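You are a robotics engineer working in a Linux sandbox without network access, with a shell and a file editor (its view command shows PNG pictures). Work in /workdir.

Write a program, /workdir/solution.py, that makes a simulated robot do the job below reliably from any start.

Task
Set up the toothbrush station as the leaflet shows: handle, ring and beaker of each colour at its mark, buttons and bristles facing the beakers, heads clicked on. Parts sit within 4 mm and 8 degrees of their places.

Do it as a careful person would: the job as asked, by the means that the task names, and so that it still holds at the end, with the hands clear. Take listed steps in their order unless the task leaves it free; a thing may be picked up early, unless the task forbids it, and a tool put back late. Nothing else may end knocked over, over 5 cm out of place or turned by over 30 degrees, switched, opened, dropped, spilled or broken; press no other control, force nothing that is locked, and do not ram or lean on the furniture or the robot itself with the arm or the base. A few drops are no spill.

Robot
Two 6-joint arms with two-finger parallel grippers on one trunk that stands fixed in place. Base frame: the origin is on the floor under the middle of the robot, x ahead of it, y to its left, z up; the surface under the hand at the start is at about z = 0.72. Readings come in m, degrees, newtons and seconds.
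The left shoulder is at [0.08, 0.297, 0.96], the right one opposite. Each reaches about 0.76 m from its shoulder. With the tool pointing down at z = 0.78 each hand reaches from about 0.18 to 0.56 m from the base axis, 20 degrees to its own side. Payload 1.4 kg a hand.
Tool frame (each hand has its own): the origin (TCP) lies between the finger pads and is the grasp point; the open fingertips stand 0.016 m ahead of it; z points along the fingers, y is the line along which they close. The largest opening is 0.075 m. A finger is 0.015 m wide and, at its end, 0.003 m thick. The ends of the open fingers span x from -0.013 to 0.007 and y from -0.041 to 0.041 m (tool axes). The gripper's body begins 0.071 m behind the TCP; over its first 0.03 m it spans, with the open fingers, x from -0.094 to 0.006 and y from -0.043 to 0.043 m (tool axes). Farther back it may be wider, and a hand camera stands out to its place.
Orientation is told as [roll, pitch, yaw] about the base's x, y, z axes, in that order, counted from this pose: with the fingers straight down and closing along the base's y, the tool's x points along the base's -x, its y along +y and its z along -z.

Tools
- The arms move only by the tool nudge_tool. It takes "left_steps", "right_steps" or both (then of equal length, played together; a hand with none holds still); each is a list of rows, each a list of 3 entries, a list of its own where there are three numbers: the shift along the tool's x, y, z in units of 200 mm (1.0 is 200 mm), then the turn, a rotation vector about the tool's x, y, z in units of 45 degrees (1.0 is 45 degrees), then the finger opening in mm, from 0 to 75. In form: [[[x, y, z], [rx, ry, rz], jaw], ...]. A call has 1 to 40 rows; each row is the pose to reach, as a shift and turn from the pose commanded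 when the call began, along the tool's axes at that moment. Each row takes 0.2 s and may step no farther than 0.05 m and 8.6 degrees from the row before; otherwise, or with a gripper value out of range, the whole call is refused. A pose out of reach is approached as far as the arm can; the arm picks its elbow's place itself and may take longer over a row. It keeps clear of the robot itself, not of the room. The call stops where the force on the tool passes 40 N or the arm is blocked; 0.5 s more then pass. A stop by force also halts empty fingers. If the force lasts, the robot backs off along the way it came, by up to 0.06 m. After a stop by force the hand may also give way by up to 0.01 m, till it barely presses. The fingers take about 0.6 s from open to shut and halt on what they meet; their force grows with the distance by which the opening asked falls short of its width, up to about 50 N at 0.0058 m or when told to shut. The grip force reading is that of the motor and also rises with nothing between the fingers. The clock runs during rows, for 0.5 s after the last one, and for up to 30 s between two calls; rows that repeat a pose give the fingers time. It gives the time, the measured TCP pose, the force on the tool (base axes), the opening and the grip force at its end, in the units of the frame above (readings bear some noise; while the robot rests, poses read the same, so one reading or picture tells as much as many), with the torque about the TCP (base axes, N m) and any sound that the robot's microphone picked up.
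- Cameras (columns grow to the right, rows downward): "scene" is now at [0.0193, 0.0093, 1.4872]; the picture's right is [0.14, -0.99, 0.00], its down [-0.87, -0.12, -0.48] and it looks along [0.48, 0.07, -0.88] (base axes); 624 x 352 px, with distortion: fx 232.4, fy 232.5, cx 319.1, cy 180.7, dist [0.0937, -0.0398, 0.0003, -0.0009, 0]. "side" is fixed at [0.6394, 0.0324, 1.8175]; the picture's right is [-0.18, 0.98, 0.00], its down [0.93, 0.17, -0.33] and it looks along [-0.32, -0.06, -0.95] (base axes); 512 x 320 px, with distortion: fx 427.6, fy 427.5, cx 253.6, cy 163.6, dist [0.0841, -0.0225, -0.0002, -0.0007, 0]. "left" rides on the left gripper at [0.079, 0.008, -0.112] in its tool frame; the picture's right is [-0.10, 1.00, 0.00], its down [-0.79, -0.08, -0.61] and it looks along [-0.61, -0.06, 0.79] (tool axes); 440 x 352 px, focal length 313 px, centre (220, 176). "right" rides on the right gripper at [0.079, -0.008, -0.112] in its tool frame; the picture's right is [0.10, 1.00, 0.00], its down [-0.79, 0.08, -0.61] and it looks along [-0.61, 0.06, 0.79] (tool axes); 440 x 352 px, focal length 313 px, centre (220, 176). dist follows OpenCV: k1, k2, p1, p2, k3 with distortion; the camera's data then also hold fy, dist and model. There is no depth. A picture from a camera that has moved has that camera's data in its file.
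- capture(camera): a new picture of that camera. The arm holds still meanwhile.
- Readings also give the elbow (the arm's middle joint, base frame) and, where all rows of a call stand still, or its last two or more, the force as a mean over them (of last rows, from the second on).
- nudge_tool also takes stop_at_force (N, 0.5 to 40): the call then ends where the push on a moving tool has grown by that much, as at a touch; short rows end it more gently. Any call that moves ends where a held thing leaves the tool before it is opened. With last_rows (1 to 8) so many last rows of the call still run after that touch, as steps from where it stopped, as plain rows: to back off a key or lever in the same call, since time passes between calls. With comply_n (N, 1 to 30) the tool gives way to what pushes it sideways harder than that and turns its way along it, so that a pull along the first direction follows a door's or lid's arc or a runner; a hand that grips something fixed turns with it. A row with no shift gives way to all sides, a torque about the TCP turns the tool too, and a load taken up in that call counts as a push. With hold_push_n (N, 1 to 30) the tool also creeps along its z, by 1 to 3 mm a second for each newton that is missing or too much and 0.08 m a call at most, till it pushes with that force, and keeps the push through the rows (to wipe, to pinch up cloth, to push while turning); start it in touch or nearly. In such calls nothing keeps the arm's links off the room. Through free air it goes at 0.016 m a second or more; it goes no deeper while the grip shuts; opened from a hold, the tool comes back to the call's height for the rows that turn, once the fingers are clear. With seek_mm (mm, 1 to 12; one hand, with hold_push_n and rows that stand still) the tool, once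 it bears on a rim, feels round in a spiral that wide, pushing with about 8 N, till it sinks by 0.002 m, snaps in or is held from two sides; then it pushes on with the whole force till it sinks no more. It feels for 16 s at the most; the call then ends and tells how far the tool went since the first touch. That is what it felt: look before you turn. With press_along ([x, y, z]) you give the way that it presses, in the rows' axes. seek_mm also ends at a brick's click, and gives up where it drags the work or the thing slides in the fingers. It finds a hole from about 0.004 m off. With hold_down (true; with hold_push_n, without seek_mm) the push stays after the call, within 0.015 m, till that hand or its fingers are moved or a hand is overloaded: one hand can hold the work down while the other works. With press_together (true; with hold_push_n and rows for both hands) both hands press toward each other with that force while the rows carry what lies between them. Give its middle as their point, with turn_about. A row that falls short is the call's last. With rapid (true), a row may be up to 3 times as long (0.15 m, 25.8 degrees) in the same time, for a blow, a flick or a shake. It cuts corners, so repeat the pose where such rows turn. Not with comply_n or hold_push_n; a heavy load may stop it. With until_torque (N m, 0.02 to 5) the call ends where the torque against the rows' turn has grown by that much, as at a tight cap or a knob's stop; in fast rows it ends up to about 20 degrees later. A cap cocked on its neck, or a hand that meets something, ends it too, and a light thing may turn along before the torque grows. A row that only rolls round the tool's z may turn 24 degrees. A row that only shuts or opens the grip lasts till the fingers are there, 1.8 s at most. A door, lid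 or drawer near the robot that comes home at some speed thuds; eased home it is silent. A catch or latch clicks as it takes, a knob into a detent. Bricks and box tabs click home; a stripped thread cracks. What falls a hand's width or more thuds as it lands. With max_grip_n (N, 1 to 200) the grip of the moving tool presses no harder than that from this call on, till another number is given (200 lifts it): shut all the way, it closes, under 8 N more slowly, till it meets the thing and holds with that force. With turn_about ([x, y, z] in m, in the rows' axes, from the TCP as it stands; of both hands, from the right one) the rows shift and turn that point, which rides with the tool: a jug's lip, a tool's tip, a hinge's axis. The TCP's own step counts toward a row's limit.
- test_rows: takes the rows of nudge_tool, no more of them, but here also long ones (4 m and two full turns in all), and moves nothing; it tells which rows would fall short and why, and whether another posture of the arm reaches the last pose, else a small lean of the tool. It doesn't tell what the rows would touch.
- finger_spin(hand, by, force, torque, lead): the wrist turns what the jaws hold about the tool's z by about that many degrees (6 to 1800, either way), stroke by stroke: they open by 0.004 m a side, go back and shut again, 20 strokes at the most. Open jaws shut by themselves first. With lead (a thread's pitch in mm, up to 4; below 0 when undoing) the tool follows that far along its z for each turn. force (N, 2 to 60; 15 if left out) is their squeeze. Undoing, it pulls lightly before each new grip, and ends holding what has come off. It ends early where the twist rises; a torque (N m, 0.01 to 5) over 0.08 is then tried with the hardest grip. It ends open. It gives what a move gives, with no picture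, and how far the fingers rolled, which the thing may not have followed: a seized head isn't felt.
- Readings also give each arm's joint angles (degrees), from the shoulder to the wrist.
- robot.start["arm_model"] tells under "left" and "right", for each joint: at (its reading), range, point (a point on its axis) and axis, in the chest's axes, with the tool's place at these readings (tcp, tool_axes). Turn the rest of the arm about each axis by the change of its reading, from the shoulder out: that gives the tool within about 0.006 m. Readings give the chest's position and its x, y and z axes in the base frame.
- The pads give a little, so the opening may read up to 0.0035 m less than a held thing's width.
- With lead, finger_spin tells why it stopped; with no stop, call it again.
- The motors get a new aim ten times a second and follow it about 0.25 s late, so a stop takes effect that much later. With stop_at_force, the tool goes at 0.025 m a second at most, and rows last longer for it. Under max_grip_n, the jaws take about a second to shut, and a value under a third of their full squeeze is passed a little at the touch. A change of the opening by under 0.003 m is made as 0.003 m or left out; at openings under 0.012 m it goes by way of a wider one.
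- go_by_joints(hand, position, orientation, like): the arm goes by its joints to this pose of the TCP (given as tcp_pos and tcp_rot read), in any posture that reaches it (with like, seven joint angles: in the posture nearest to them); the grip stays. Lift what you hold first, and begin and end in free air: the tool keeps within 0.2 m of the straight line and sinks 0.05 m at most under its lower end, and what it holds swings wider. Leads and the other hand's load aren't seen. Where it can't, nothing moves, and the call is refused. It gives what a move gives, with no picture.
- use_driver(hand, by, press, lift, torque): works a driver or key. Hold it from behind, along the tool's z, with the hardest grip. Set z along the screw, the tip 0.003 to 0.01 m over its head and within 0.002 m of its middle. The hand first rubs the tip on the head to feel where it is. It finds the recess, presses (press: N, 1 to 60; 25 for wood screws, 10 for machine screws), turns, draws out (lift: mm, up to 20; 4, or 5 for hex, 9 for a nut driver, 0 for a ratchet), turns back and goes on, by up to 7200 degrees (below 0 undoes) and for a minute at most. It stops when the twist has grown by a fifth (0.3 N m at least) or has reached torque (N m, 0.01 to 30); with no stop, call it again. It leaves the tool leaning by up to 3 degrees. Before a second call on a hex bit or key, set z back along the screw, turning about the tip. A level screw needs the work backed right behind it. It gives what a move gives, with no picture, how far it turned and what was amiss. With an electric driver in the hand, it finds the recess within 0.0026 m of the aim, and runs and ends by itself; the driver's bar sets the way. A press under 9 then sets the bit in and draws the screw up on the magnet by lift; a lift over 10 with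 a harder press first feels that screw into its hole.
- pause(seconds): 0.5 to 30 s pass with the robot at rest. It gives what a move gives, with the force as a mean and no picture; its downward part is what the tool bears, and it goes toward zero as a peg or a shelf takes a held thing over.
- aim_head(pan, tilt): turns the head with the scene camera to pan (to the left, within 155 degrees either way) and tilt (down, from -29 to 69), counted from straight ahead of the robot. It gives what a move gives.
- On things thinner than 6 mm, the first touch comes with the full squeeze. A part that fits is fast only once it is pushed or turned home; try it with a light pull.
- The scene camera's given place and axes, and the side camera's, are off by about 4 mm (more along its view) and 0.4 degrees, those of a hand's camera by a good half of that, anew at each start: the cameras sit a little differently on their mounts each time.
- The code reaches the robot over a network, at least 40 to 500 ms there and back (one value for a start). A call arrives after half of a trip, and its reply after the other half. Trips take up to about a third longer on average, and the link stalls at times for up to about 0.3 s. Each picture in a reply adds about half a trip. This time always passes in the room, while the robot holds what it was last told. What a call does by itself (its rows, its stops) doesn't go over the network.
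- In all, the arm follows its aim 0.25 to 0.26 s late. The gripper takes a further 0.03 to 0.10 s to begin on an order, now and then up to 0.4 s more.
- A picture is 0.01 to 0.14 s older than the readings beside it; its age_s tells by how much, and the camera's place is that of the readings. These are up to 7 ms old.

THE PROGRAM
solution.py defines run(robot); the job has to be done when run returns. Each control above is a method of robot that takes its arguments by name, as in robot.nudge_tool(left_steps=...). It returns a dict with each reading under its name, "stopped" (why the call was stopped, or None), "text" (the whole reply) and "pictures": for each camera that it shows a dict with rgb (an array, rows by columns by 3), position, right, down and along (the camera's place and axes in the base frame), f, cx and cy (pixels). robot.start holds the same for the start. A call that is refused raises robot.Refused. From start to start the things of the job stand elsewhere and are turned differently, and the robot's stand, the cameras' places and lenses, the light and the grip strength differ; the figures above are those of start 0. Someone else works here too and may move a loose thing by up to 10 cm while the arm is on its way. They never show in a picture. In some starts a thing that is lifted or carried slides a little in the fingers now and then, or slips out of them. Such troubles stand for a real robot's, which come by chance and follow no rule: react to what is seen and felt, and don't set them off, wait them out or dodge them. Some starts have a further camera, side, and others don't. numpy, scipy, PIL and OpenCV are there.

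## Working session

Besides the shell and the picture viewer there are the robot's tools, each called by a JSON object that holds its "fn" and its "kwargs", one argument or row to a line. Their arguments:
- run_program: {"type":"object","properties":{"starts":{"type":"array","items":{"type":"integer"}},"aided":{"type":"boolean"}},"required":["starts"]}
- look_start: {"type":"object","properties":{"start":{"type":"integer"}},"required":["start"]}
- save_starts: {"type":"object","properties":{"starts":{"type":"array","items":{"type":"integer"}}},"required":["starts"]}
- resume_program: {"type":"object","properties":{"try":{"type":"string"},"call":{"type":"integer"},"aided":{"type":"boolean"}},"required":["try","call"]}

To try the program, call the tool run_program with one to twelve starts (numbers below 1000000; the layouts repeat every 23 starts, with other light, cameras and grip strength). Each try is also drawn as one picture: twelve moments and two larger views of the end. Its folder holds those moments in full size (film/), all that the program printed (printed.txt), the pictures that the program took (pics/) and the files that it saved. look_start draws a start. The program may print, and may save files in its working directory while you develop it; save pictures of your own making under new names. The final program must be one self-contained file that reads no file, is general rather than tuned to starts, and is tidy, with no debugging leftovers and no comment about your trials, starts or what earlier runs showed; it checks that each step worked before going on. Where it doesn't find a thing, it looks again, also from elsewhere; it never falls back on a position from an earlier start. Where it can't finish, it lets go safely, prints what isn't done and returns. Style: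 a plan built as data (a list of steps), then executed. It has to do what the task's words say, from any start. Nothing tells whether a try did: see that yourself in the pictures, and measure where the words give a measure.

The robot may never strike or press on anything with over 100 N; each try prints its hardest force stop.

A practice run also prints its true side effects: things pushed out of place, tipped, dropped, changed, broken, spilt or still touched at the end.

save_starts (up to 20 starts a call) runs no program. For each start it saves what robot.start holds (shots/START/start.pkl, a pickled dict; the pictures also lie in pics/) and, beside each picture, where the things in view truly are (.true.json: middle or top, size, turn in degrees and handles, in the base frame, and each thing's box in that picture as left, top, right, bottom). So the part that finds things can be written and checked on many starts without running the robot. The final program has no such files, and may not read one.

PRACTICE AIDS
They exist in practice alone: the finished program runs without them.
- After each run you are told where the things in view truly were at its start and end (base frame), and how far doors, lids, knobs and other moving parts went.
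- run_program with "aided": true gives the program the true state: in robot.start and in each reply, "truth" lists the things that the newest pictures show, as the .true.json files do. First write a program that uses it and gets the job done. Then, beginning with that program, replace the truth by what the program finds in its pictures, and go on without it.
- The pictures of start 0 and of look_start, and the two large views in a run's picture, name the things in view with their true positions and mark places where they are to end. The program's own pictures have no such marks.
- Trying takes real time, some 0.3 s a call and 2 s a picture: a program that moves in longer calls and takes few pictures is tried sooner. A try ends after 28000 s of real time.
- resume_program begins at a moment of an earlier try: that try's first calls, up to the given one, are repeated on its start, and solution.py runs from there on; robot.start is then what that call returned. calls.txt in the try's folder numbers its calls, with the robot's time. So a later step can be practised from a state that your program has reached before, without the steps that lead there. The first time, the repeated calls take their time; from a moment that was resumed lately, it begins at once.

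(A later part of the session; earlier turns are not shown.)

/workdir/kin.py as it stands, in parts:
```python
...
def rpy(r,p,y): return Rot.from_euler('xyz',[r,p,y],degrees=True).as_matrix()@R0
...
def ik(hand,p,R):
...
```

View /workdir/v/b.png

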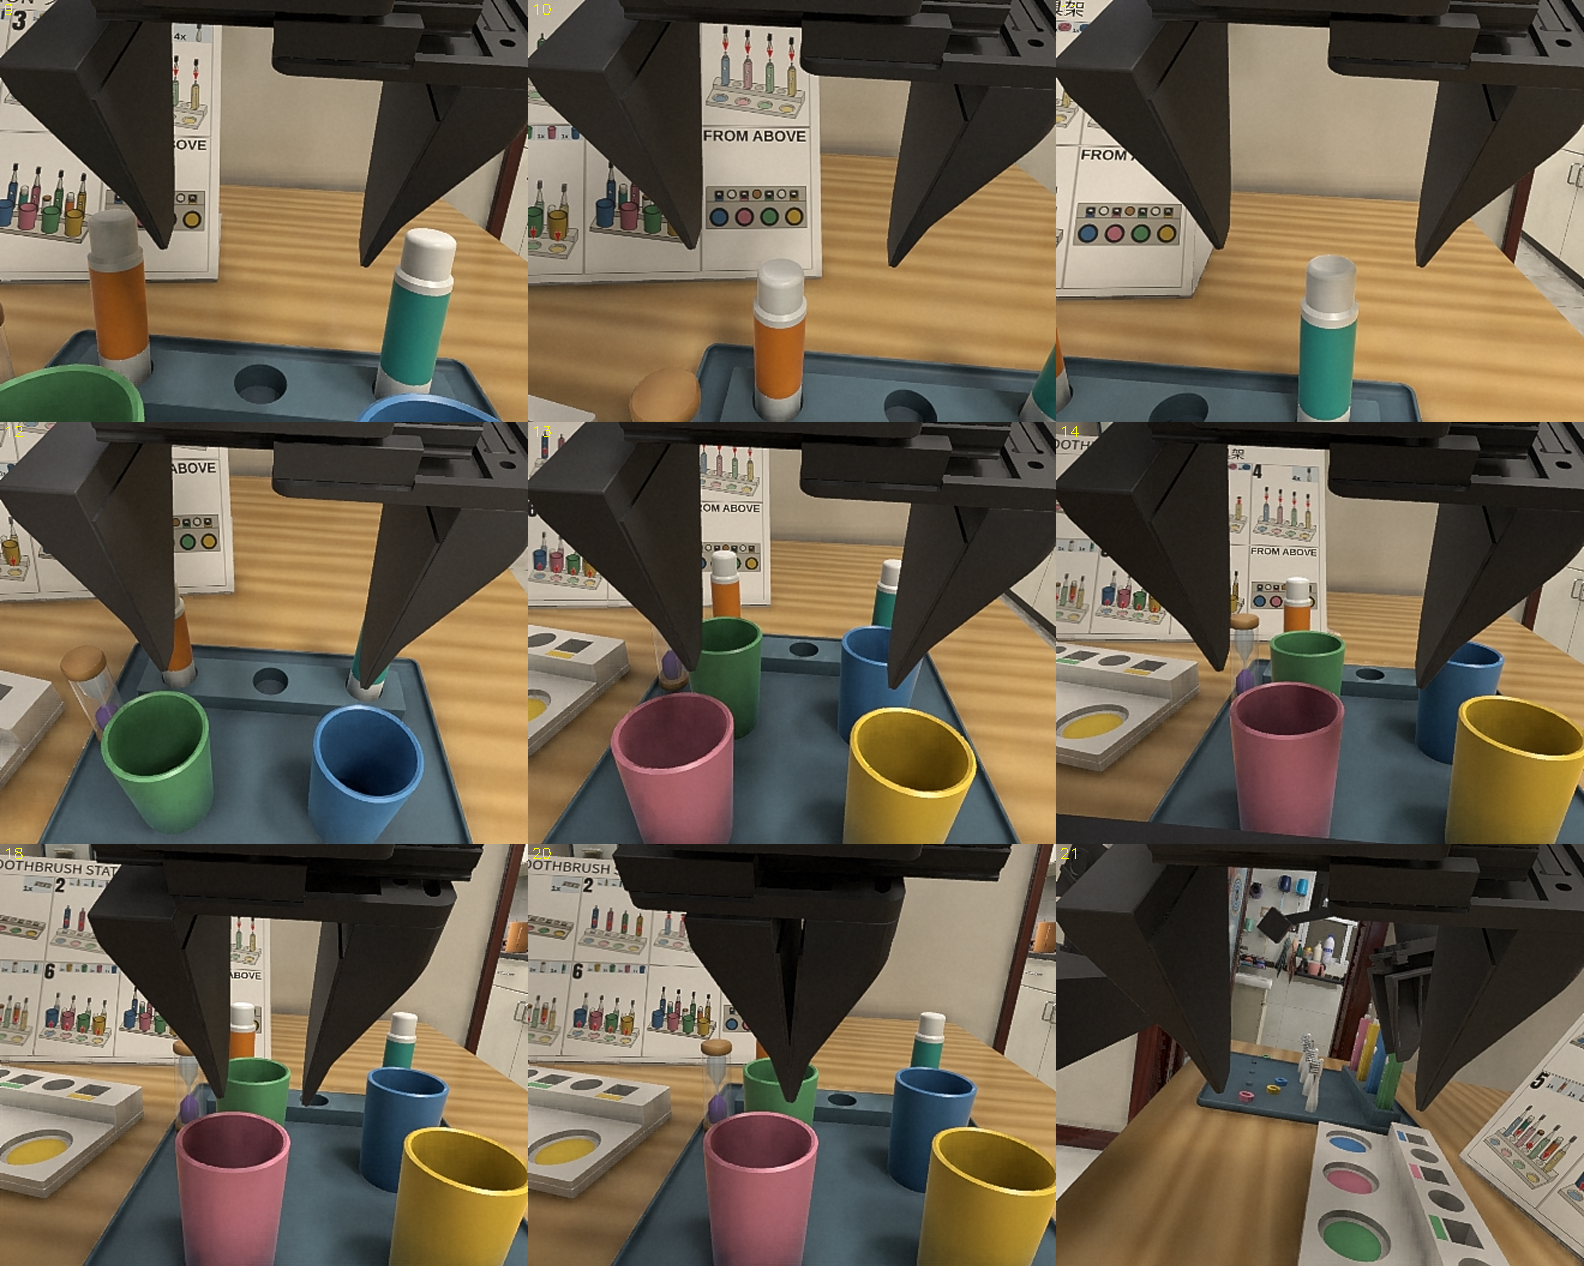

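```bash
cd /workdir; cat > anastep.py <<'E'
import pickle,sys,numpy as np
from kin import *
np.set_printoptions(precision=2,suppress=True,linewidth=190)
L=pickle.load(open(f'runs/{sys.argv[1]}/log.pkl','rb'))
from collections import Counter
print(Counter((e['tag'],e['h']) for e in L))
J=[0,1,3,4,5,6]; last=None
for e in L:
    if 'pic' in e or e['tag'] in('line','go'): continue
    h=e['h']; r=e['r']
    if h!='left': continue
    qc=ik(h,e['cp'],e['cR'])[0][J]; p=np.array(r[h+'_tcp_pos']); qr=ik(h,p,rpy(*r[h+'_tcp_rot']))[0][J]; q=np.array(r[h+'_joint angles'])[J]
    if last is not None: print(e['tag'][:6].ljust(6),'dc',(e['cp']-last[0])*1e3,'dp',(p-last[1])*1e3,'dqc',qc-last[2],'lag',qc-q)
    last=(e['cp'],p,qc)
E
python anastep.py 006_start1 | cut -c1-170 | head -70
```

```text
Counter({('step', 'left'): 90, ('line', 'right'): 31, ('line', 'left'): 23, ('view', 'left'): 20, ('view', 'right'): 20, ('cap', 'right'): 6, ('grip', 'right'): 2, ('go',
step   dc [0.7 0.  0. ] dp [ 0.1 -0.2  0.1] dqc [-0.08  0.1  -0.13  0.01 -0.04 -0.07] lag [ 0.04 -0.21  0.26 -0.21 -0.02 -0.22]
step   dc [0.7 0.  0. ] dp [0.5 0.5 0. ] dqc [-0.08  0.1  -0.13  0.01 -0.04 -0.06] lag [-0.04 -0.11  0.13 -0.19 -0.06 -0.19]
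step   dc [0.7 0.  0. ] dp [ 0.  -0.1  0. ] dqc [-0.08  0.1  -0.13  0.01 -0.04 -0.06] lag [-0.11 -0.01  0.   -0.18 -0.1  -0.25]
step   dc [0.7 0.  0. ] dp [ 0.2  0.4 -0.1] dqc [-0.07  0.1  -0.13  0.01 -0.04 -0.06] lag [-0.09  0.09 -0.13 -0.07 -0.14 -0.22]
step   dc [0.7 0.  0. ] dp [ 0.3 -0.1  0.1] dqc [-0.07  0.1  -0.13  0.01 -0.04 -0.06] lag [-0.16  0.09 -0.16 -0.15 -0.18 -0.28]
step   dc [0.7 0.  0. ] dp [0.6 0.6 0.1] dqc [-0.07  0.1  -0.13  0.01 -0.04 -0.06] lag [-0.14  0.2  -0.29 -0.14 -0.22 -0.25]
step   dc [0.7 0.  0. ] dp [ 0.7 -0.9  0.3] dqc [-0.07  0.1  -0.13  0.01 -0.04 -0.06] lag [-0.21  0.2  -0.22 -0.13 -0.26 -0.31]
step   dc [-0.7  0.   0. ] dp [0. 0. 0.] dqc [ 0.07 -0.1   0.13 -0.01  0.04  0.06] lag [-0.14  0.1  -0.09 -0.14 -0.22 -0.25]
step   dc [-0.7  0.   0. ] dp [-0.2 -0.2  0.1] dqc [ 0.07 -0.1   0.13 -0.01  0.04  0.06] lag [-0.16 -0.01  0.04 -0.15 -0.18 -0.18]
step   dc [-0.7  0.   0. ] dp [-0.1 -0.1 -0.1] dqc [ 0.07 -0.1   0.13 -0.01  0.04  0.06] lag [-0.09 -0.11  0.17 -0.17 -0.14 -0.12]
step   dc [-0.7  0.   0. ] dp [0. 0. 0.] dqc [ 0.07 -0.1   0.13 -0.01  0.04  0.06] lag [-0.01 -0.21  0.3  -0.18 -0.1  -0.05]
step   dc [-0.7  0.   0. ] dp [-0.4 -0.1  0. ] dqc [ 0.08 -0.1   0.13 -0.01  0.04  0.06] lag [-0.04 -0.31  0.43 -0.09 -0.06  0.01]
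step   dc [-0.7  0.   0. ] dp [-1.8  0.6 -1. ] dqc [ 0.08 -0.1   0.13 -0.01  0.04  0.06] lag [ 0.04 -0.21  0.16 -0.11 -0.02  0.08]
step   dc [-0.7  0.   0. ] dp [-0.5  0.3 -0.3] dqc [ 0.08 -0.1   0.13 -0.01  0.04  0.07] lag [ 0.01 -0.31  0.19 -0.12  0.02  0.14]
step   dc [-0.7  0.   0. ] dp [ 0.1  0.1 -0.1] dqc [ 0.08 -0.1   0.13 -0.01  0.04  0.07] lag [ 0.19 -0.42  0.32 -0.13  0.06  0.21]
step   dc [-0.7  0.   0. ] dp [-0.6 -0.5  0.1] dqc [ 0.08 -0.1   0.13 -0.01  0.04  0.07] lag [ 0.16 -0.52  0.45 -0.14  0.1   0.17]
step   dc [-0.7  0.   0. ] dp [-1.1  0.2 -0.1] dqc [ 0.08 -0.1   0.13 -0.01  0.04  0.07] lag [ 0.14 -0.42  0.27 -0.15  0.04  0.14]
step   dc [-0.7  0.   0. ] dp [ 0.   0.1 -0.1] dqc [ 0.08 -0.1   0.13 -0.01  0.04  0.07] lag [ 0.22 -0.52  0.4  -0.17  0.08  0.2 ]
step   dc [-0.7  0.   0. ] dp [-1.   0.7  0.6] dqc [ 0.08 -0.1   0.13 -0.01  0.04  0.07] lag [ 0.19 -0.32  0.23 -0.18  0.12  0.17]
step   dc [-0.7  0.   0. ] dp [-0.7 -0.9 -0.1] dqc [ 0.08 -0.1   0.13 -0.01  0.04  0.07] lag [ 0.17 -0.42  0.35 -0.19  0.07  0.14]
step   dc [-0.7  0.   0. ] dp [-0.3  0.4 -0.2] dqc [ 0.08 -0.1   0.13 -0.01  0.04  0.07] lag [ 0.25 -0.42  0.38 -0.2   0.11  0.2 ]
step   dc [0.7 0.  0. ] dp [-0.1  0.   0. ] dqc [-0.08  0.1  -0.13  0.01 -0.04 -0.07] lag [ 0.17 -0.32  0.25 -0.19  0.07  0.14]
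step   dc [0.7 0.  0. ] dp [ 0.3  0.4 -0.1] dqc [-0.08  0.1  -0.13  0.01 -0.04 -0.07] lag [ 0.09 -0.22  0.13 -0.18  0.02  0.07]
step   dc [0.7 0.  0. ] dp [0.6 0.6 0. ] dqc [-0.08  0.1  -0.13  0.01 -0.04 -0.07] lag [ 0.22 -0.12  0.1  -0.17  0.08  0.  ]
step   dc [0.7 0.  0. ] dp [-0.4 -0.5  0.1] dqc [-0.08  0.1  -0.13  0.01 -0.04 -0.07] lag [ 0.04 -0.02 -0.03 -0.15 -0.06 -0.06]
step   dc [0.7 0.  0. ] dp [1.1 0.  0.7] dqc [-0.08  0.1  -0.13  0.01 -0.04 -0.07] lag [ 0.06 -0.02 -0.05 -0.14  0.   -0.13]
step   dc [0.7 0.  0. ] dp [-0.2 -0.3  0.1] dqc [-0.08  0.1  -0.13  0.01 -0.04 -0.07] lag [-0.11  0.08 -0.18 -0.13 -0.14 -0.19]
step   dc [0.7 0.  0. ] dp [ 0.9 -0.4 -0.1] dqc [-0.08  0.1  -0.13  0.01 -0.04 -0.07] lag [-0.09  0.09 -0.11 -0.12 -0.18 -0.26]
step   dc [0.7 0.  0. ] dp [ 0.7 -0.5  0. ] dqc [-0.08  0.1  -0.13  0.01 -0.04 -0.07] lag [-0.16 -0.01 -0.04 -0.11 -0.22 -0.32]
step   dc [0.  0.7 0. ] dp [0.3 0.4 0. ] dqc [-0.08 -0.1   0.13 -0.05 -0.04 -0.07] lag [-0.24 -0.11  0.09 -0.15 -0.16 -0.29]
step   dc [0.  0.7 0. ] dp [0.4 0.5 0. ] dqc [-0.08 -0.1   0.13 -0.05 -0.04 -0.07] lag [-0.22 -0.11  0.23 -0.2  -0.21 -0.26]
step   dc [0.  0.7 0. ] dp [0.3 0.8 0. ] dqc [-0.08 -0.1   0.13 -0.05 -0.04 -0.07] lag [-0.21 -0.31  0.36 -0.25 -0.25 -0.23]
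step   dc [0.  0.7 0. ] dp [-0.6  0.6 -1.1] dqc [-0.08 -0.1   0.13 -0.05 -0.04 -0.07] lag [-0.29 -0.31  0.29 -0.2  -0.3  -0.3 ]
step   dc [0.  0.7 0. ] dp [0.7 0.6 0.2] dqc [-0.08 -0.1   0.13 -0.05 -0.04 -0.07] lag [-0.17 -0.41  0.42 -0.24 -0.34 -0.27]
step   dc [0.  0.7 0. ] dp [-0.8  0.8 -0.7] dqc [-0.08 -0.1   0.13 -0.05 -0.04 -0.07] lag [-0.25 -0.41  0.25 -0.19 -0.38 -0.24]
step   dc [0.  0.7 0. ] dp [0.7 0.3 0.4] dqc [-0.08 -0.1   0.13 -0.05 -0.04 -0.07] lag [-0.23 -0.51  0.38 -0.24 -0.33 -0.21]
step   dc [0.  0.7 0. ] dp [ 0.1  1.7 -0.5] dqc [-0.08 -0.1   0.13 -0.05 -0.04 -0.07] lag [-0.11 -0.41  0.21 -0.18 -0.27 -0.18]
step   dc [ 0.  -0.7  0. ] dp [-0.7 -0.8 -0.2] dqc [ 0.08  0.1  -0.13  0.05  0.04  0.07] lag [-0.23 -0.41  0.08 -0.14 -0.23 -0.11]
step   dc [ 0.  -0.7  0. ] dp [0.  0.  0.1] dqc [ 0.08  0.1  -0.13  0.05  0.04  0.07] lag [-0.15 -0.31 -0.05 -0.09 -0.18 -0.04]
step   dc [ 0.  -0.7  0. ] dp [0.1 0.  0. ] dqc [ 0.08  0.1  -0.13  0.05  0.04  0.07] lag [-0.07 -0.21 -0.08 -0.04 -0.14  0.03]
step   dc [ 0.  -0.7  0. ] dp [ 0.2 -0.9  0.9] dqc [ 0.08  0.1  -0.13  0.05  0.04  0.07] lag [ 0.01 -0.11 -0.11  0.   -0.1   0.1 ]
step   dc [ 0.  -0.7  0. ] dp [-0.1 -0.6  0.3] dqc [ 0.08  0.1  -0.13  0.05  0.04  0.07] lag [-0.01 -0.01 -0.14  0.05 -0.05  0.07]
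step   dc [ 0.  -0.7  0. ] dp [ 1.  -1.3  1.1] dqc [ 0.08  0.1  -0.13  0.05  0.04  0.07] lag [ 0.08 -0.01  0.03 -0.   -0.01  0.14]
step   dc [ 0.  -0.7  0. ] dp [ 0.  -0.8  0.5] dqc [ 0.08  0.1  -0.13  0.05  0.04  0.07] lag [ 0.06 -0.01  0.09 -0.05 -0.06  0.11]
step   dc [ 0.  -0.7  0. ] dp [0.1 0.  0.1] dqc [ 0.08  0.1  -0.13  0.05  0.04  0.07] lag [ 0.14  0.09 -0.04 -0.01  0.08  0.18]
step   dc [ 0.  -0.7  0. ] dp [ 0.  -1.6  0. ] dqc [ 0.08  0.1  -0.13  0.05  0.04  0.07] lag [ 0.12  0.09  0.13 -0.06  0.02  0.15]
step   dc [ 0.  -0.7  0. ] dp [0.  0.  0.1] dqc [ 0.08  0.1  -0.13  0.05  0.04  0.07] lag [ 0.2   0.19 -0.   -0.01  0.06  0.21]
step   dc [ 0.  -0.7  0. ] dp [-0.9 -1.  -0.4] dqc [ 0.08  0.1  -0.13  0.05  0.04  0.07] lag [ 0.08  0.19 -0.14  0.04  0.01  0.08]
step   dc [ 0.  -0.7  0. ] dp [ 0.2 -1.4  0.7] dqc [ 0.08  0.1  -0.13  0.05  0.04  0.07] lag [-0.05  0.09  0.13 -0.11 -0.05  0.05]
step   dc [ 0.  -0.7  0. ] dp [-0.1 -0.4 -0.1] dqc [ 0.08  0.1  -0.13  0.05  0.04  0.07] lag [ 0.03  0.19 -0.   -0.06 -0.01  0.02]
step   dc [ 0.  -0.7  0. ] dp [0.1 0.  0. ] dqc [ 0.08  0.1  -0.13  0.05  0.04  0.07] lag [ 0.11  0.29 -0.14 -0.02  0.04  0.09]
step   dc [0.  0.7 0. ] dp [-0.1 -0.1 -0.4] dqc [-0.08 -0.1   0.13 -0.05 -0.04 -0.07] lag [ 0.03  0.09 -0.   -0.06 -0.01  0.02]
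step   dc [0.  0.7 0. ] dp [0.2 0.3 0. ] dqc [-0.08 -0.1   0.13 -0.05 -0.04 -0.07] lag [-0.05 -0.01  0.13 -0.11 -0.05 -0.05]
step   dc [0.  0.7 0. ] dp [ 0.6  0.4 -0.1] dqc [-0.08 -0.1   0.13 -0.05 -0.04 -0.07] lag [-0.02 -0.11  0.26 -0.06 -0.09 -0.12]
step   dc [0.  0.7 0. ] dp [-0.2  0.1  0. ] dqc [-0.08 -0.1   0.13 -0.05 -0.04 -0.07] lag [-0.1  -0.21  0.4  -0.11 -0.14 -0.19]
step   dc [0.  0.7 0. ] dp [ 0.   0.  -0.1] dqc [-0.08 -0.1   0.13 -0.05 -0.04 -0.07] lag [-0.18 -0.31  0.53 -0.16 -0.18 -0.25]
step   dc [0.  0.7 0. ] dp [-0.2  0.5 -0.3] dqc [-0.08 -0.1   0.13 -0.05 -0.04 -0.07] lag [-0.26 -0.31  0.46 -0.21 -0.22 -0.22]
step   dc [0.  0.7 0. ] dp [ 0.1  2.  -1.7] dqc [-0.08 -0.1   0.13 -0.05 -0.04 -0.07] lag [-0.14 -0.51  0.39 -0.15 -0.26 -0.19]
step   dc [0.  0.7 0. ] dp [-0.4  0.5 -0.5] dqc [-0.08 -0.1   0.13 -0.05 -0.04 -0.07] lag [-0.22 -0.51  0.33 -0.1  -0.31 -0.26]
step   dc [0.  0.  0.7] dp [-0.1  0.5  0.3] dqc [ 0.   -0.06 -0.1   0.15  0.    0.  ] lag [-0.22 -0.47  0.13 -0.05 -0.31 -0.26]
step   dc [0.  0.  0.7] dp [0.  0.1 0.2] dqc [ 0.   -0.05 -0.1   0.15  0.    0.  ] lag [-0.22 -0.42  0.03  0.11 -0.31 -0.26]
step   dc [0.  0.  0.7] dp [-0.3 -0.1  1.2] dqc [ 0.   -0.05 -0.1   0.15  0.    0.  ] lag [-0.22 -0.48  0.03 -0.04 -0.21 -0.16]
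step   dc [0.  0.  0.7] dp [-0.1  0.1  0.5] dqc [ 0.   -0.05 -0.1   0.15  0.    0.  ] lag [-0.22 -0.43  0.03  0.02 -0.31 -0.16]
step   dc [0.  0.  0.7] dp [0.1 0.3 0.2] dqc [ 0.   -0.05 -0.1   0.15  0.    0.  ] lag [-0.22 -0.48  0.02  0.07 -0.21 -0.16]
step   dc [0.  0.  0.7] dp [-0.2  0.1  0.1] dqc [ 0.   -0.05 -0.1   0.15  0.    0.  ] lag [-0.12 -0.44 -0.08  0.13 -0.21 -0.16]
step   dc [0.  0.  0.7] dp [-0.2  0.4  1.5] dqc [ 0.   -0.05 -0.1   0.15  0.    0.  ] lag [-0.12 -0.39 -0.08  0.08 -0.21 -0.16]
step   dc [0.  0.  0.7] dp [ 0.   0.  -0.1] dqc [ 0.   -0.05 -0.1   0.15  0.    0.  ] lag [-0.12 -0.44 -0.18  0.24 -0.21 -0.16]
step   dc [ 0.   0.  -0.7] dp [0.1 0.  0.1] dqc [ 0.    0.05  0.1  -0.15  0.    0.  ] lag [-0.12 -0.39 -0.08  0.08 -0.21 -0.16]
step   dc [ 0.   0.  -0.7] dp [0.2 0.  0.2] dqc [ 0.    0.05  0.1  -0.15  0.    0.  ] lag [-0.12 -0.34  0.02 -0.07 -0.21 -0.16]
```

```bash
cd /workdir; python - <<'E'
import pickle,numpy as np,json
np.set_printoptions(precision=5,suppress=True,linewidth=190)
for s in (0,1,5,9,14,20):
    d=pickle.load(open(f'shots/{s}/start.pkl','rb'))
    print(s,d['chest position'],d['chest axes'][0],d['head pan, tilt'],d['left_width'],d['left_joint angles'],d['right_joint angles'],d['pictures']['scene']['position'])
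print(d.keys()); p=d['pictures']['left']; print({k:v for k,v in p.items() if k!='rgb'}); print({k:v for k,v in d['pictures']['scene'].items() if k!='rgb'})
L=pickle.load(open('runs/008_start1/log.pkl','rb'))
print([ (e['tag'],e['r'][e['h']+'_width']) for e in L if e['tag'] in('self',)]); print(L[5]['r']['text'])
for s in range(23):
    T={t['name']:t for c in('scene','side','left','right') for t in json.load(open(f'shots/{s}/pics/000_{c}.true.json'))['things']}
    g=lambda n:[int(round(x*1000)) for x in T[n]['centre'][:2]] if n in T else None
    print(s,'base',g('toothbrush station base'),T['toothbrush station base']['yaw'],'green h',g('green brush handle'),'orange',g('orange toothpaste dispenser'),'timer',g('sand timer'),T['sand timer']['foot_top_z'][0] if 'sand timer' in T else 0,[n for n in T if not any(k in n for k in('base','handle','ring','beaker','dispenser','timer'))])
E
```

```text
0 [-0.0, -0.0, 0.9599] [1.0, 0.0004, 0.0] [8.0, 61.1] 0.075 [9.5, 4.5, 0.0, 95.5, 80.3, 89.8, 9.5] [-22.8, 25.6, 0.0, 81.5, 72.3, 90.5, -22.7] [0.0193 0.0093 1.4872]
1 [-0.0, 0.0, 0.96] [1.0, 0.0004, 0.0] [-0.6, 59.2] 0.075 [0.1, 14.8, 0.0, 95.9, 69.6, 89.6, 0.2] [-22.8, 25.7, 0.0, 81.6, 72.2, 90.6, -22.8] [ 0.0222 -0.0007  1.4894]
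5 [0.0, 0.0, 0.9599] [1.0, 0.0, 0.0] [6.6, 54.7] 0.075 [-4.5, 21.4, 0.0, 87.6, 71.2, 90.1, -4.7] [36.4, 25.6, 0.0, 81.5, 72.8, 90.0, 36.3] [0.0266 0.0083 1.495 ]
9 [-0.0, 0.0001, 0.9598] [1.0, 0.0, 0.0] [23.4, 47.8] 0.0751 [-3.7, 13.4, 0.0, 97.7, 68.9, 90.2, -4.0] [49.1, 27.1, 0.0, 79.3, 73.5, 89.8, 49.0] [0.0272 0.0317 1.5043]
14 [0.0, 0.0001, 0.96] [1.0, 0.0, 0.0] [21.6, 59.2] 0.075 [-8.2, 14.2, 0.0, 97.0, 69.6, 89.6, -8.5] [-15.1, 26.7, 0.0, 80.1, 72.7, 90.6, -15.0] [0.0174 0.0252 1.4894]
20 [0.0001, -0.0001, 0.9601] [1.0, 0.0004, 0.0] [1.2, 57.2] 0.0749 [13.0, 9.3, 0.0, 88.1, 82.5, 90.2, 13.1] [-24.1, 25.6, 0.0, 81.9, 72.0, 90.6, -24.0] [0.0244 0.0016 1.4919]
dict_keys(['stopped', 'text', 'time_s', 'left_tcp_pos', 'left_tcp_rot', 'left_contact_force', 'left_torque', 'left_width', 'left_finger_force', 'left_joint angles', 'left_elbow', 'right_tcp_pos', 'right_tcp_rot', 'right_contact_force', 'right_torque', 'right_width', 'right_finger_force', 'right_joint angles', 'right_elbow', 'chest position', 'chest axes', 'head pan, tilt', 'pictures', 'arm_model'])
{'position': array([0.2418, 0.2365, 1.1197]), 'right': array([0.0945, 0.9955, 0.0038]), 'down': array([ 0.7859, -0.0769,  0.6136]), 'along': array([ 0.6112, -0.055 , -0.7896]), 'f': 312.6, 'cx': 220.0, 'cy': 176.0, 'age_s': 0.039}
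{'position': array([0.0244, 0.0016, 1.4919]), 'right': array([ 0.0218, -0.9998,  0.    ]), 'down': array([-0.8403, -0.0183, -0.5418]), 'along': array([ 0.5417,  0.0118, -0.8405]), 'f': 289.0, 'cx': 319.1, 'cy': 180.7, 'fy': 289.2, 'dist': array([ 0.0937, -0.0398,  0.0003, -0.0009,  0.    ]), 'model': 'radial', 'age_s': 0.015}
[('self', 0.075), ('self', 0.075), ('self', 0.0302), ('self', 0.03), ('self', 0.0), ('self', 0.0)]
time_s: 6.9
left_tcp_pos: [0.4317, 0.3123, 0.8596]
left_tcp_rot: [0.1, -44.7, 0.1]
left_contact_force: [1.9, -0.8, -2.1]
left_torque: [0.0, -0.03, 0.01]
left_width: 0.075
left_finger_force: 0.1
left_joint angles: [-2.4, 4.5, 0.0, 139.2, -8.3, 88.5, -1.6]
left_elbow: [0.101, 0.3021, 1.2228]
right_tcp_pos: [0.3508, -0.3304, 1.0215]
right_tcp_rot: [0.0, -25.3, -0.1]
right_contact_force: [-0.1, 0.1, 0.4]
right_torque: [-0.01, -0.01, 0.01]
right_width: 0.075
right_finger_force: 0.0
right_joint angles: [-6.7, -8.6, 0.0, 104.0, 59.5, 87.2, -6.0]
right_elbow: [0.04, -0.2979, 1.2211]
left joints allow a turn about the tool's z of: [120.0, -120.0]
chest position: [-0.0, 0.0, 0.96]
chest axes: [[1.0, 0.0, 0.0], [0.0, 1.0, 0.0], [0.0, 0.0, 1.0]]
head pan, tilt: [-0.6, 59.2]
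0 base [414, 6] -100.0 green h [470, 222] orange [478, -240] timer [429, -201] 0.725 []
1 base [380, -3] -121.0 green h [468, 221] orange [474, -236] timer [479, -310] 0.725 []
2 base [360, -54] -42.0 green h [470, 172] orange [478, -290] timer [478, -365] 0.725 []
3 base [532, 45] 61.0 green h [620, 272] orange [623, -192] timer [621, -267] 0.725 []
4 base [410, -101] -139.0 green h [520, 122] orange [528, -340] timer [528, -415] 0.725 []
5 base [541, 42] -87.0 green h [570, 272] orange [571, -186] timer [574, -261] 0.725 []
6 base [483, -61] 75.0 green h [561, 175] orange [566, -292] timer [566, -367] 0.725 []
7 base [522, 10] 94.0 green h [570, 222] orange [567, -238] timer [568, -313] 0.725 []
8 base [514, 111] -91.0 green h [620, 322] orange [620, -136] timer [623, -211] 0.725 []
9 base [505, 104] -100.0 green h [620, 322] orange [628, -140] timer [628, -215] 0.725 []
10 base [438, 100] -80.0 green h [520, 322] orange [528, -140] timer [528, -215] 0.725 []
11 base [379, 76] -173.0 green h [469, 312] orange [472, -138] timer [471, -213] 0.725 []
12 base [545, 96] -103.0 green h [620, 322] orange [628, -140] timer [628, -215] 0.725 []
13 base [549, -4] -91.0 green h [570, 222] orange [578, -240] timer [578, -315] 0.725 []
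14 base [402, 55] -83.0 green h [470, 272] orange [478, -190] timer [437, -152] 0.725 ['brush head']
15 base [513, -54] -79.0 green h [570, 172] orange [574, -292] timer [605, -356] 0.726 []
16 base [484, -4] -86.0 green h [520, 222] orange [528, -240] timer [528, -315] 0.725 []
17 base [516, -24] 4.0 green h [618, 176] orange [628, -290] timer [661, -353] 0.726 []
18 base [438, -55] -90.0 green h [470, 172] orange [478, -290] timer [478, -365] 0.725 []
19 base [423, 49] -71.0 green h [520, 272] orange [528, -190] timer [528, -265] 0.725 []
20 base [466, 10] -97.0 green h [570, 222] orange [578, -240] timer [578, -315] 0.725 []
21 base [465, -1] -109.0 green h [570, 222] orange [578, -240] timer [578, -315] 0.725 []
22 base [492, -54] 118.0 green h [561, 173] orange [578, -290] timer [578, -365] 0.725 []
```

```bash
mkdir -p /workdir/src; cd /workdir/src; cat > a_geometry.py <<'E'
"""Sets up the toothbrush station with two soft arms.

The arms' readings are several degrees and millimetres off, so the program keeps one Kalman
filter over the arms' errors and the poses of all parts, and feeds it with the outlines that the
two hand cameras see. One hand carries a part while the other watches it from the side.

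Lengths are in mm. Poses are 4 x 4 matrices. A small motion is a rotation vector (radians)
followed by a shift. A part's frame has its origin at its foot, z up and -y to its front.
"""
import itertools

import cv2
import numpy as np
from scipy.spatial import ConvexHull
from scipy.spatial.transform import Rotation

TABLE = 720.
DEG = np.pi / 180
UP = np.array([0., 0., 1.])


# ---------------------------------------------------------------------------- geometry

def unit(vectors):
    return vectors / (np.linalg.norm(vectors, axis=-1, keepdims=True) + 1e-12)


def dot(a, b):
    return (a * b).sum(-1)


def wrap(degrees):
    return (degrees + 180) % 360 - 180


def ramp(value, low, high):
    return np.clip((value - low) / (high - low), 0, 1)


def grid(*ranges):
    """All combinations of the given values, one in each row."""
    return np.stack(np.meshgrid(*ranges, indexing='ij'), -1).reshape(-1, len(ranges)).astype(float)


def frame(position=(0, 0, 0), axes=np.eye(3)):
    position, axes = np.asarray(position, float), np.asarray(axes, float)
    pose = np.zeros(np.broadcast_shapes(position.shape[:-1], axes.shape[:-2]) + (4, 4))
    pose[..., :3, :3], pose[..., :3, 3], pose[..., 3, 3] = axes, position, 1
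    return pose


def shift(x=0., y=0., z=0.):
    return frame(np.stack(np.broadcast_arrays(x, y, z), -1))


def rotation(vectors):
    vectors = np.asarray(vectors, float)
    matrices = Rotation.from_rotvec(vectors.reshape(-1, 3)).as_matrix()
    return matrices.reshape(vectors.shape[:-1] + (3, 3))


def turn(degrees, axis=UP):
    return frame(axes=rotation(np.asarray(degrees, float)[..., None] * DEG * np.asarray(axis)))


def motion(small):
    return frame(small[..., 3:], rotation(small[..., :3]))


def inverse(pose):
    axes = np.swapaxes(pose[..., :3, :3], -1, -2)
    return frame(-(axes @ pose[..., :3, 3:])[..., 0], axes)


def between(start, end):
    """The small motion, in the axes of start, that leads to end."""
    pose = inverse(start) @ end
    return np.r_[Rotation.from_matrix(pose[:3, :3]).as_rotvec(), pose[:3, 3]]


def carry(pose, points):
    return points @ np.swapaxes(pose[..., :3, :3], -1, -2) + pose[..., None, :3, 3]


def adjoint(pose):
    """Turns a small motion in the axes of pose into a twist in the outer axes."""
    axes = pose[:3, :3]
    return np.block([[axes, np.zeros((3, 3))], [np.cross(pose[:3, 3], axes.T).T, axes]])


def heading(pose):
    return np.degrees(np.arctan2(pose[..., 1, 0], pose[..., 0, 0]))


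def lean(pose):
    return np.degrees(np.arccos(np.clip(pose[..., 2, 2], -1, 1)))


def upright(pose):
    return frame(pose[:3, 3]) @ turn(heading(pose))


def sigmas(tilt, yaw, flat, height):
    """Standard deviations of a small motion, from degrees and mm."""
    return np.array([tilt * DEG, tilt * DEG, yaw * DEG, flat, flat, height])


# ---------------------------------------------------------------------------- arm kinematics

FINGERS_DOWN = frame(axes=np.diag([-1., 1., -1.]))
SHOULDER = np.array([60., 300., 960.])
SHOULDER_OFFSET, UPPER_ARM, FOREARM, WRIST_LINK, ELBOW_ZERO = 20., 264., 252.2, 74.2, 13.77
WRIST_IN_TOOL = np.array([[-43.8, 0., -166.2]])
JOINT_RANGES = np.array([[-148, 148], [-88, 118], [ELBOW_ZERO + 10, 175], [-88, 88], [15, 165],
                         [-118, 118]])


def hand_pose(position, yaw, tilt):
    """The tool with its fingers tilted from straight down toward the direction yaw."""
    return frame(position) @ turn(yaw) @ turn(tilt, (0, -1, 0)) @ FINGERS_DOWN


def solve_arm(side, tool):
    """Joint angles, points on the joints' axes and those axes; side is 1 left and -1 right."""
    root = SHOULDER * [1, side, 1]
    wrist = carry(tool, WRIST_IN_TOOL)[..., 0, :]
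    out = unit((wrist - root) * [1, 1, 0])
    across = np.cross(UP, out)
    fingers, back = tool[..., :3, 2], -tool[..., :3, 0]
    aside = dot(fingers, across)
    link = unit(fingers - aside[..., None] * across)
    shoulder, knuckle = root + SHOULDER_OFFSET * out, wrist - WRIST_LINK * link
    far, high = dot(knuckle - shoulder, out), (knuckle - shoulder)[..., 2]
    cosine = (far ** 2 + high ** 2 - UPPER_ARM ** 2 - FOREARM ** 2) / (2 * UPPER_ARM * FOREARM)
    bend = np.arccos(np.clip(cosine, -1, 1)) - np.maximum(cosine - 1, 0) * 2
    pitch = np.arctan2(far, high) - np.arctan2(FOREARM * np.sin(bend),
                                               UPPER_ARM + FOREARM * np.cos(bend))
    total = np.arctan2(dot(link, out), link[..., 2]) % (2 * np.pi)
    hinge = np.cross(link, across)
    roll = np.arctan2(dot(np.cross(back, hinge), fingers), dot(hinge, back))
    elbow = shoulder + UPPER_ARM * (np.sin(pitch)[..., None] * out + np.cos(pitch)[..., None] * UP)
    angles = np.degrees(np.stack([-side * np.arctan2(out[..., 1], out[..., 0]), pitch, bend,
                                  total - pitch - bend, side * np.arcsin(aside), side * roll], -1))
    angles += [0, 0, ELBOW_ZERO, -ELBOW_ZERO, 90, 0]
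    points = np.stack(np.broadcast_arrays(root, shoulder, elbow, knuckle, wrist, wrist), -2)
    axes = np.stack(np.broadcast_arrays(-side * UP, across, across, across, side * hinge,
                                        -side * fingers), -2)
    return angles, points, axes


def joint_slack(side, tool):
    """Degrees left to the nearest joint limit; below zero the pose is out of reach."""
    angles = solve_arm(side, tool)[0]
    return np.minimum(angles - JOINT_RANGES[:, 0], JOINT_RANGES[:, 1] - angles).min(-1)


def gravity_torques(tool, points, axes):
    """Rough torques (N m) of the arm's own weight about its joints."""
    centres = [points[..., 1:3, :].mean(-2), points[..., 2:4, :].mean(-2), points[..., 4, :],
               carry(tool, np.array([[-40., 0., -90.]]))[..., 0, :]]
    torques = np.zeros(points.shape[:-1])
    for first_beyond, centre, mass in zip((2, 3, 4, 6), centres, (.9, 1., .5, .7)):
        moment = dot(np.cross(centre[..., None, :] - points, -9.8e-3 * mass * UP), axes)
        torques[..., :first_beyond] += moment[..., :first_beyond]
    return torques


E
cd ..; python - <<'E'
exec(open('src/a_geometry.py').read())
import kin
np.set_printoptions(precision=3,suppress=True,linewidth=190)
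for side,h in((1,'left'),(-1,'right')):
    T=hand_pose([400,80*side,820],20,40)@turn(10)
    a,p,ax=solve_arm(side,T); print(a,kin.ik(h,T[:3,3]/1e3,T[:3,:3])[0])
    # axis signs: turning about axis j by +1 deg should raise angle j by 1
    print([np.round(solve_arm(side,frame(p[j])@turn(1,ax[j])@frame(-p[j])@T)[0][j]-a[j],3) for j in range(6)], gravity_torques(T,p,ax))
E
python anakin.py v/views1.pkl | grep -A1 ' all '
```

```text
[ 42.725  27.608 112.557  18.803 124.843  46.058] [ 42.725  27.608   0.    112.557  18.803 124.843  46.058]
[np.float64(1.0), np.float64(1.0), np.float64(1.0), np.float64(1.0), np.float64(1.0), np.float64(1.0)] [ 0.     7.013  3.836  0.454 -0.264  0.003]
[ 34.473  18.839 129.576  -7.509  99.244  21.184] [ 34.473  18.839   0.    129.576  -7.509  99.244  21.184]
[np.float64(1.0), np.float64(1.0), np.float64(1.0), np.float64(1.0), np.float64(1.0), np.float64(1.0)] [ 0.     6.061  3.847  0.858 -0.058 -0.003]
left all rms deg [0.09 0.1  0.12] mm [0.74 0.57 0.52]
   dq [-0.58  1.36 -0.53 -2.82 -4.44  1.71] mount [ 0.08 -0.3  -0.77] [ 2.07 -0.13 -3.14] grav [-0.    0.06  0.23  0.25  2.29  0.5 ] shift [ 0.76  7.64 15.39] [-0.53 -1.97  0.42]
--
right all rms deg [0.06 0.08 0.12] mm [0.71 0.73 0.28]
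   dq [-0.15  0.3   0.73 -0.59 -0.28 -0.85] mount [ 0.09 -0.12 -2.18] [-2.89 -3.9   3.98] grav [ 0.    0.06 -0.09  1.05  1.55  0.1 ] shift [4.77 1.93 4.68] [-0.33 -1.87 -0.1 ]
```

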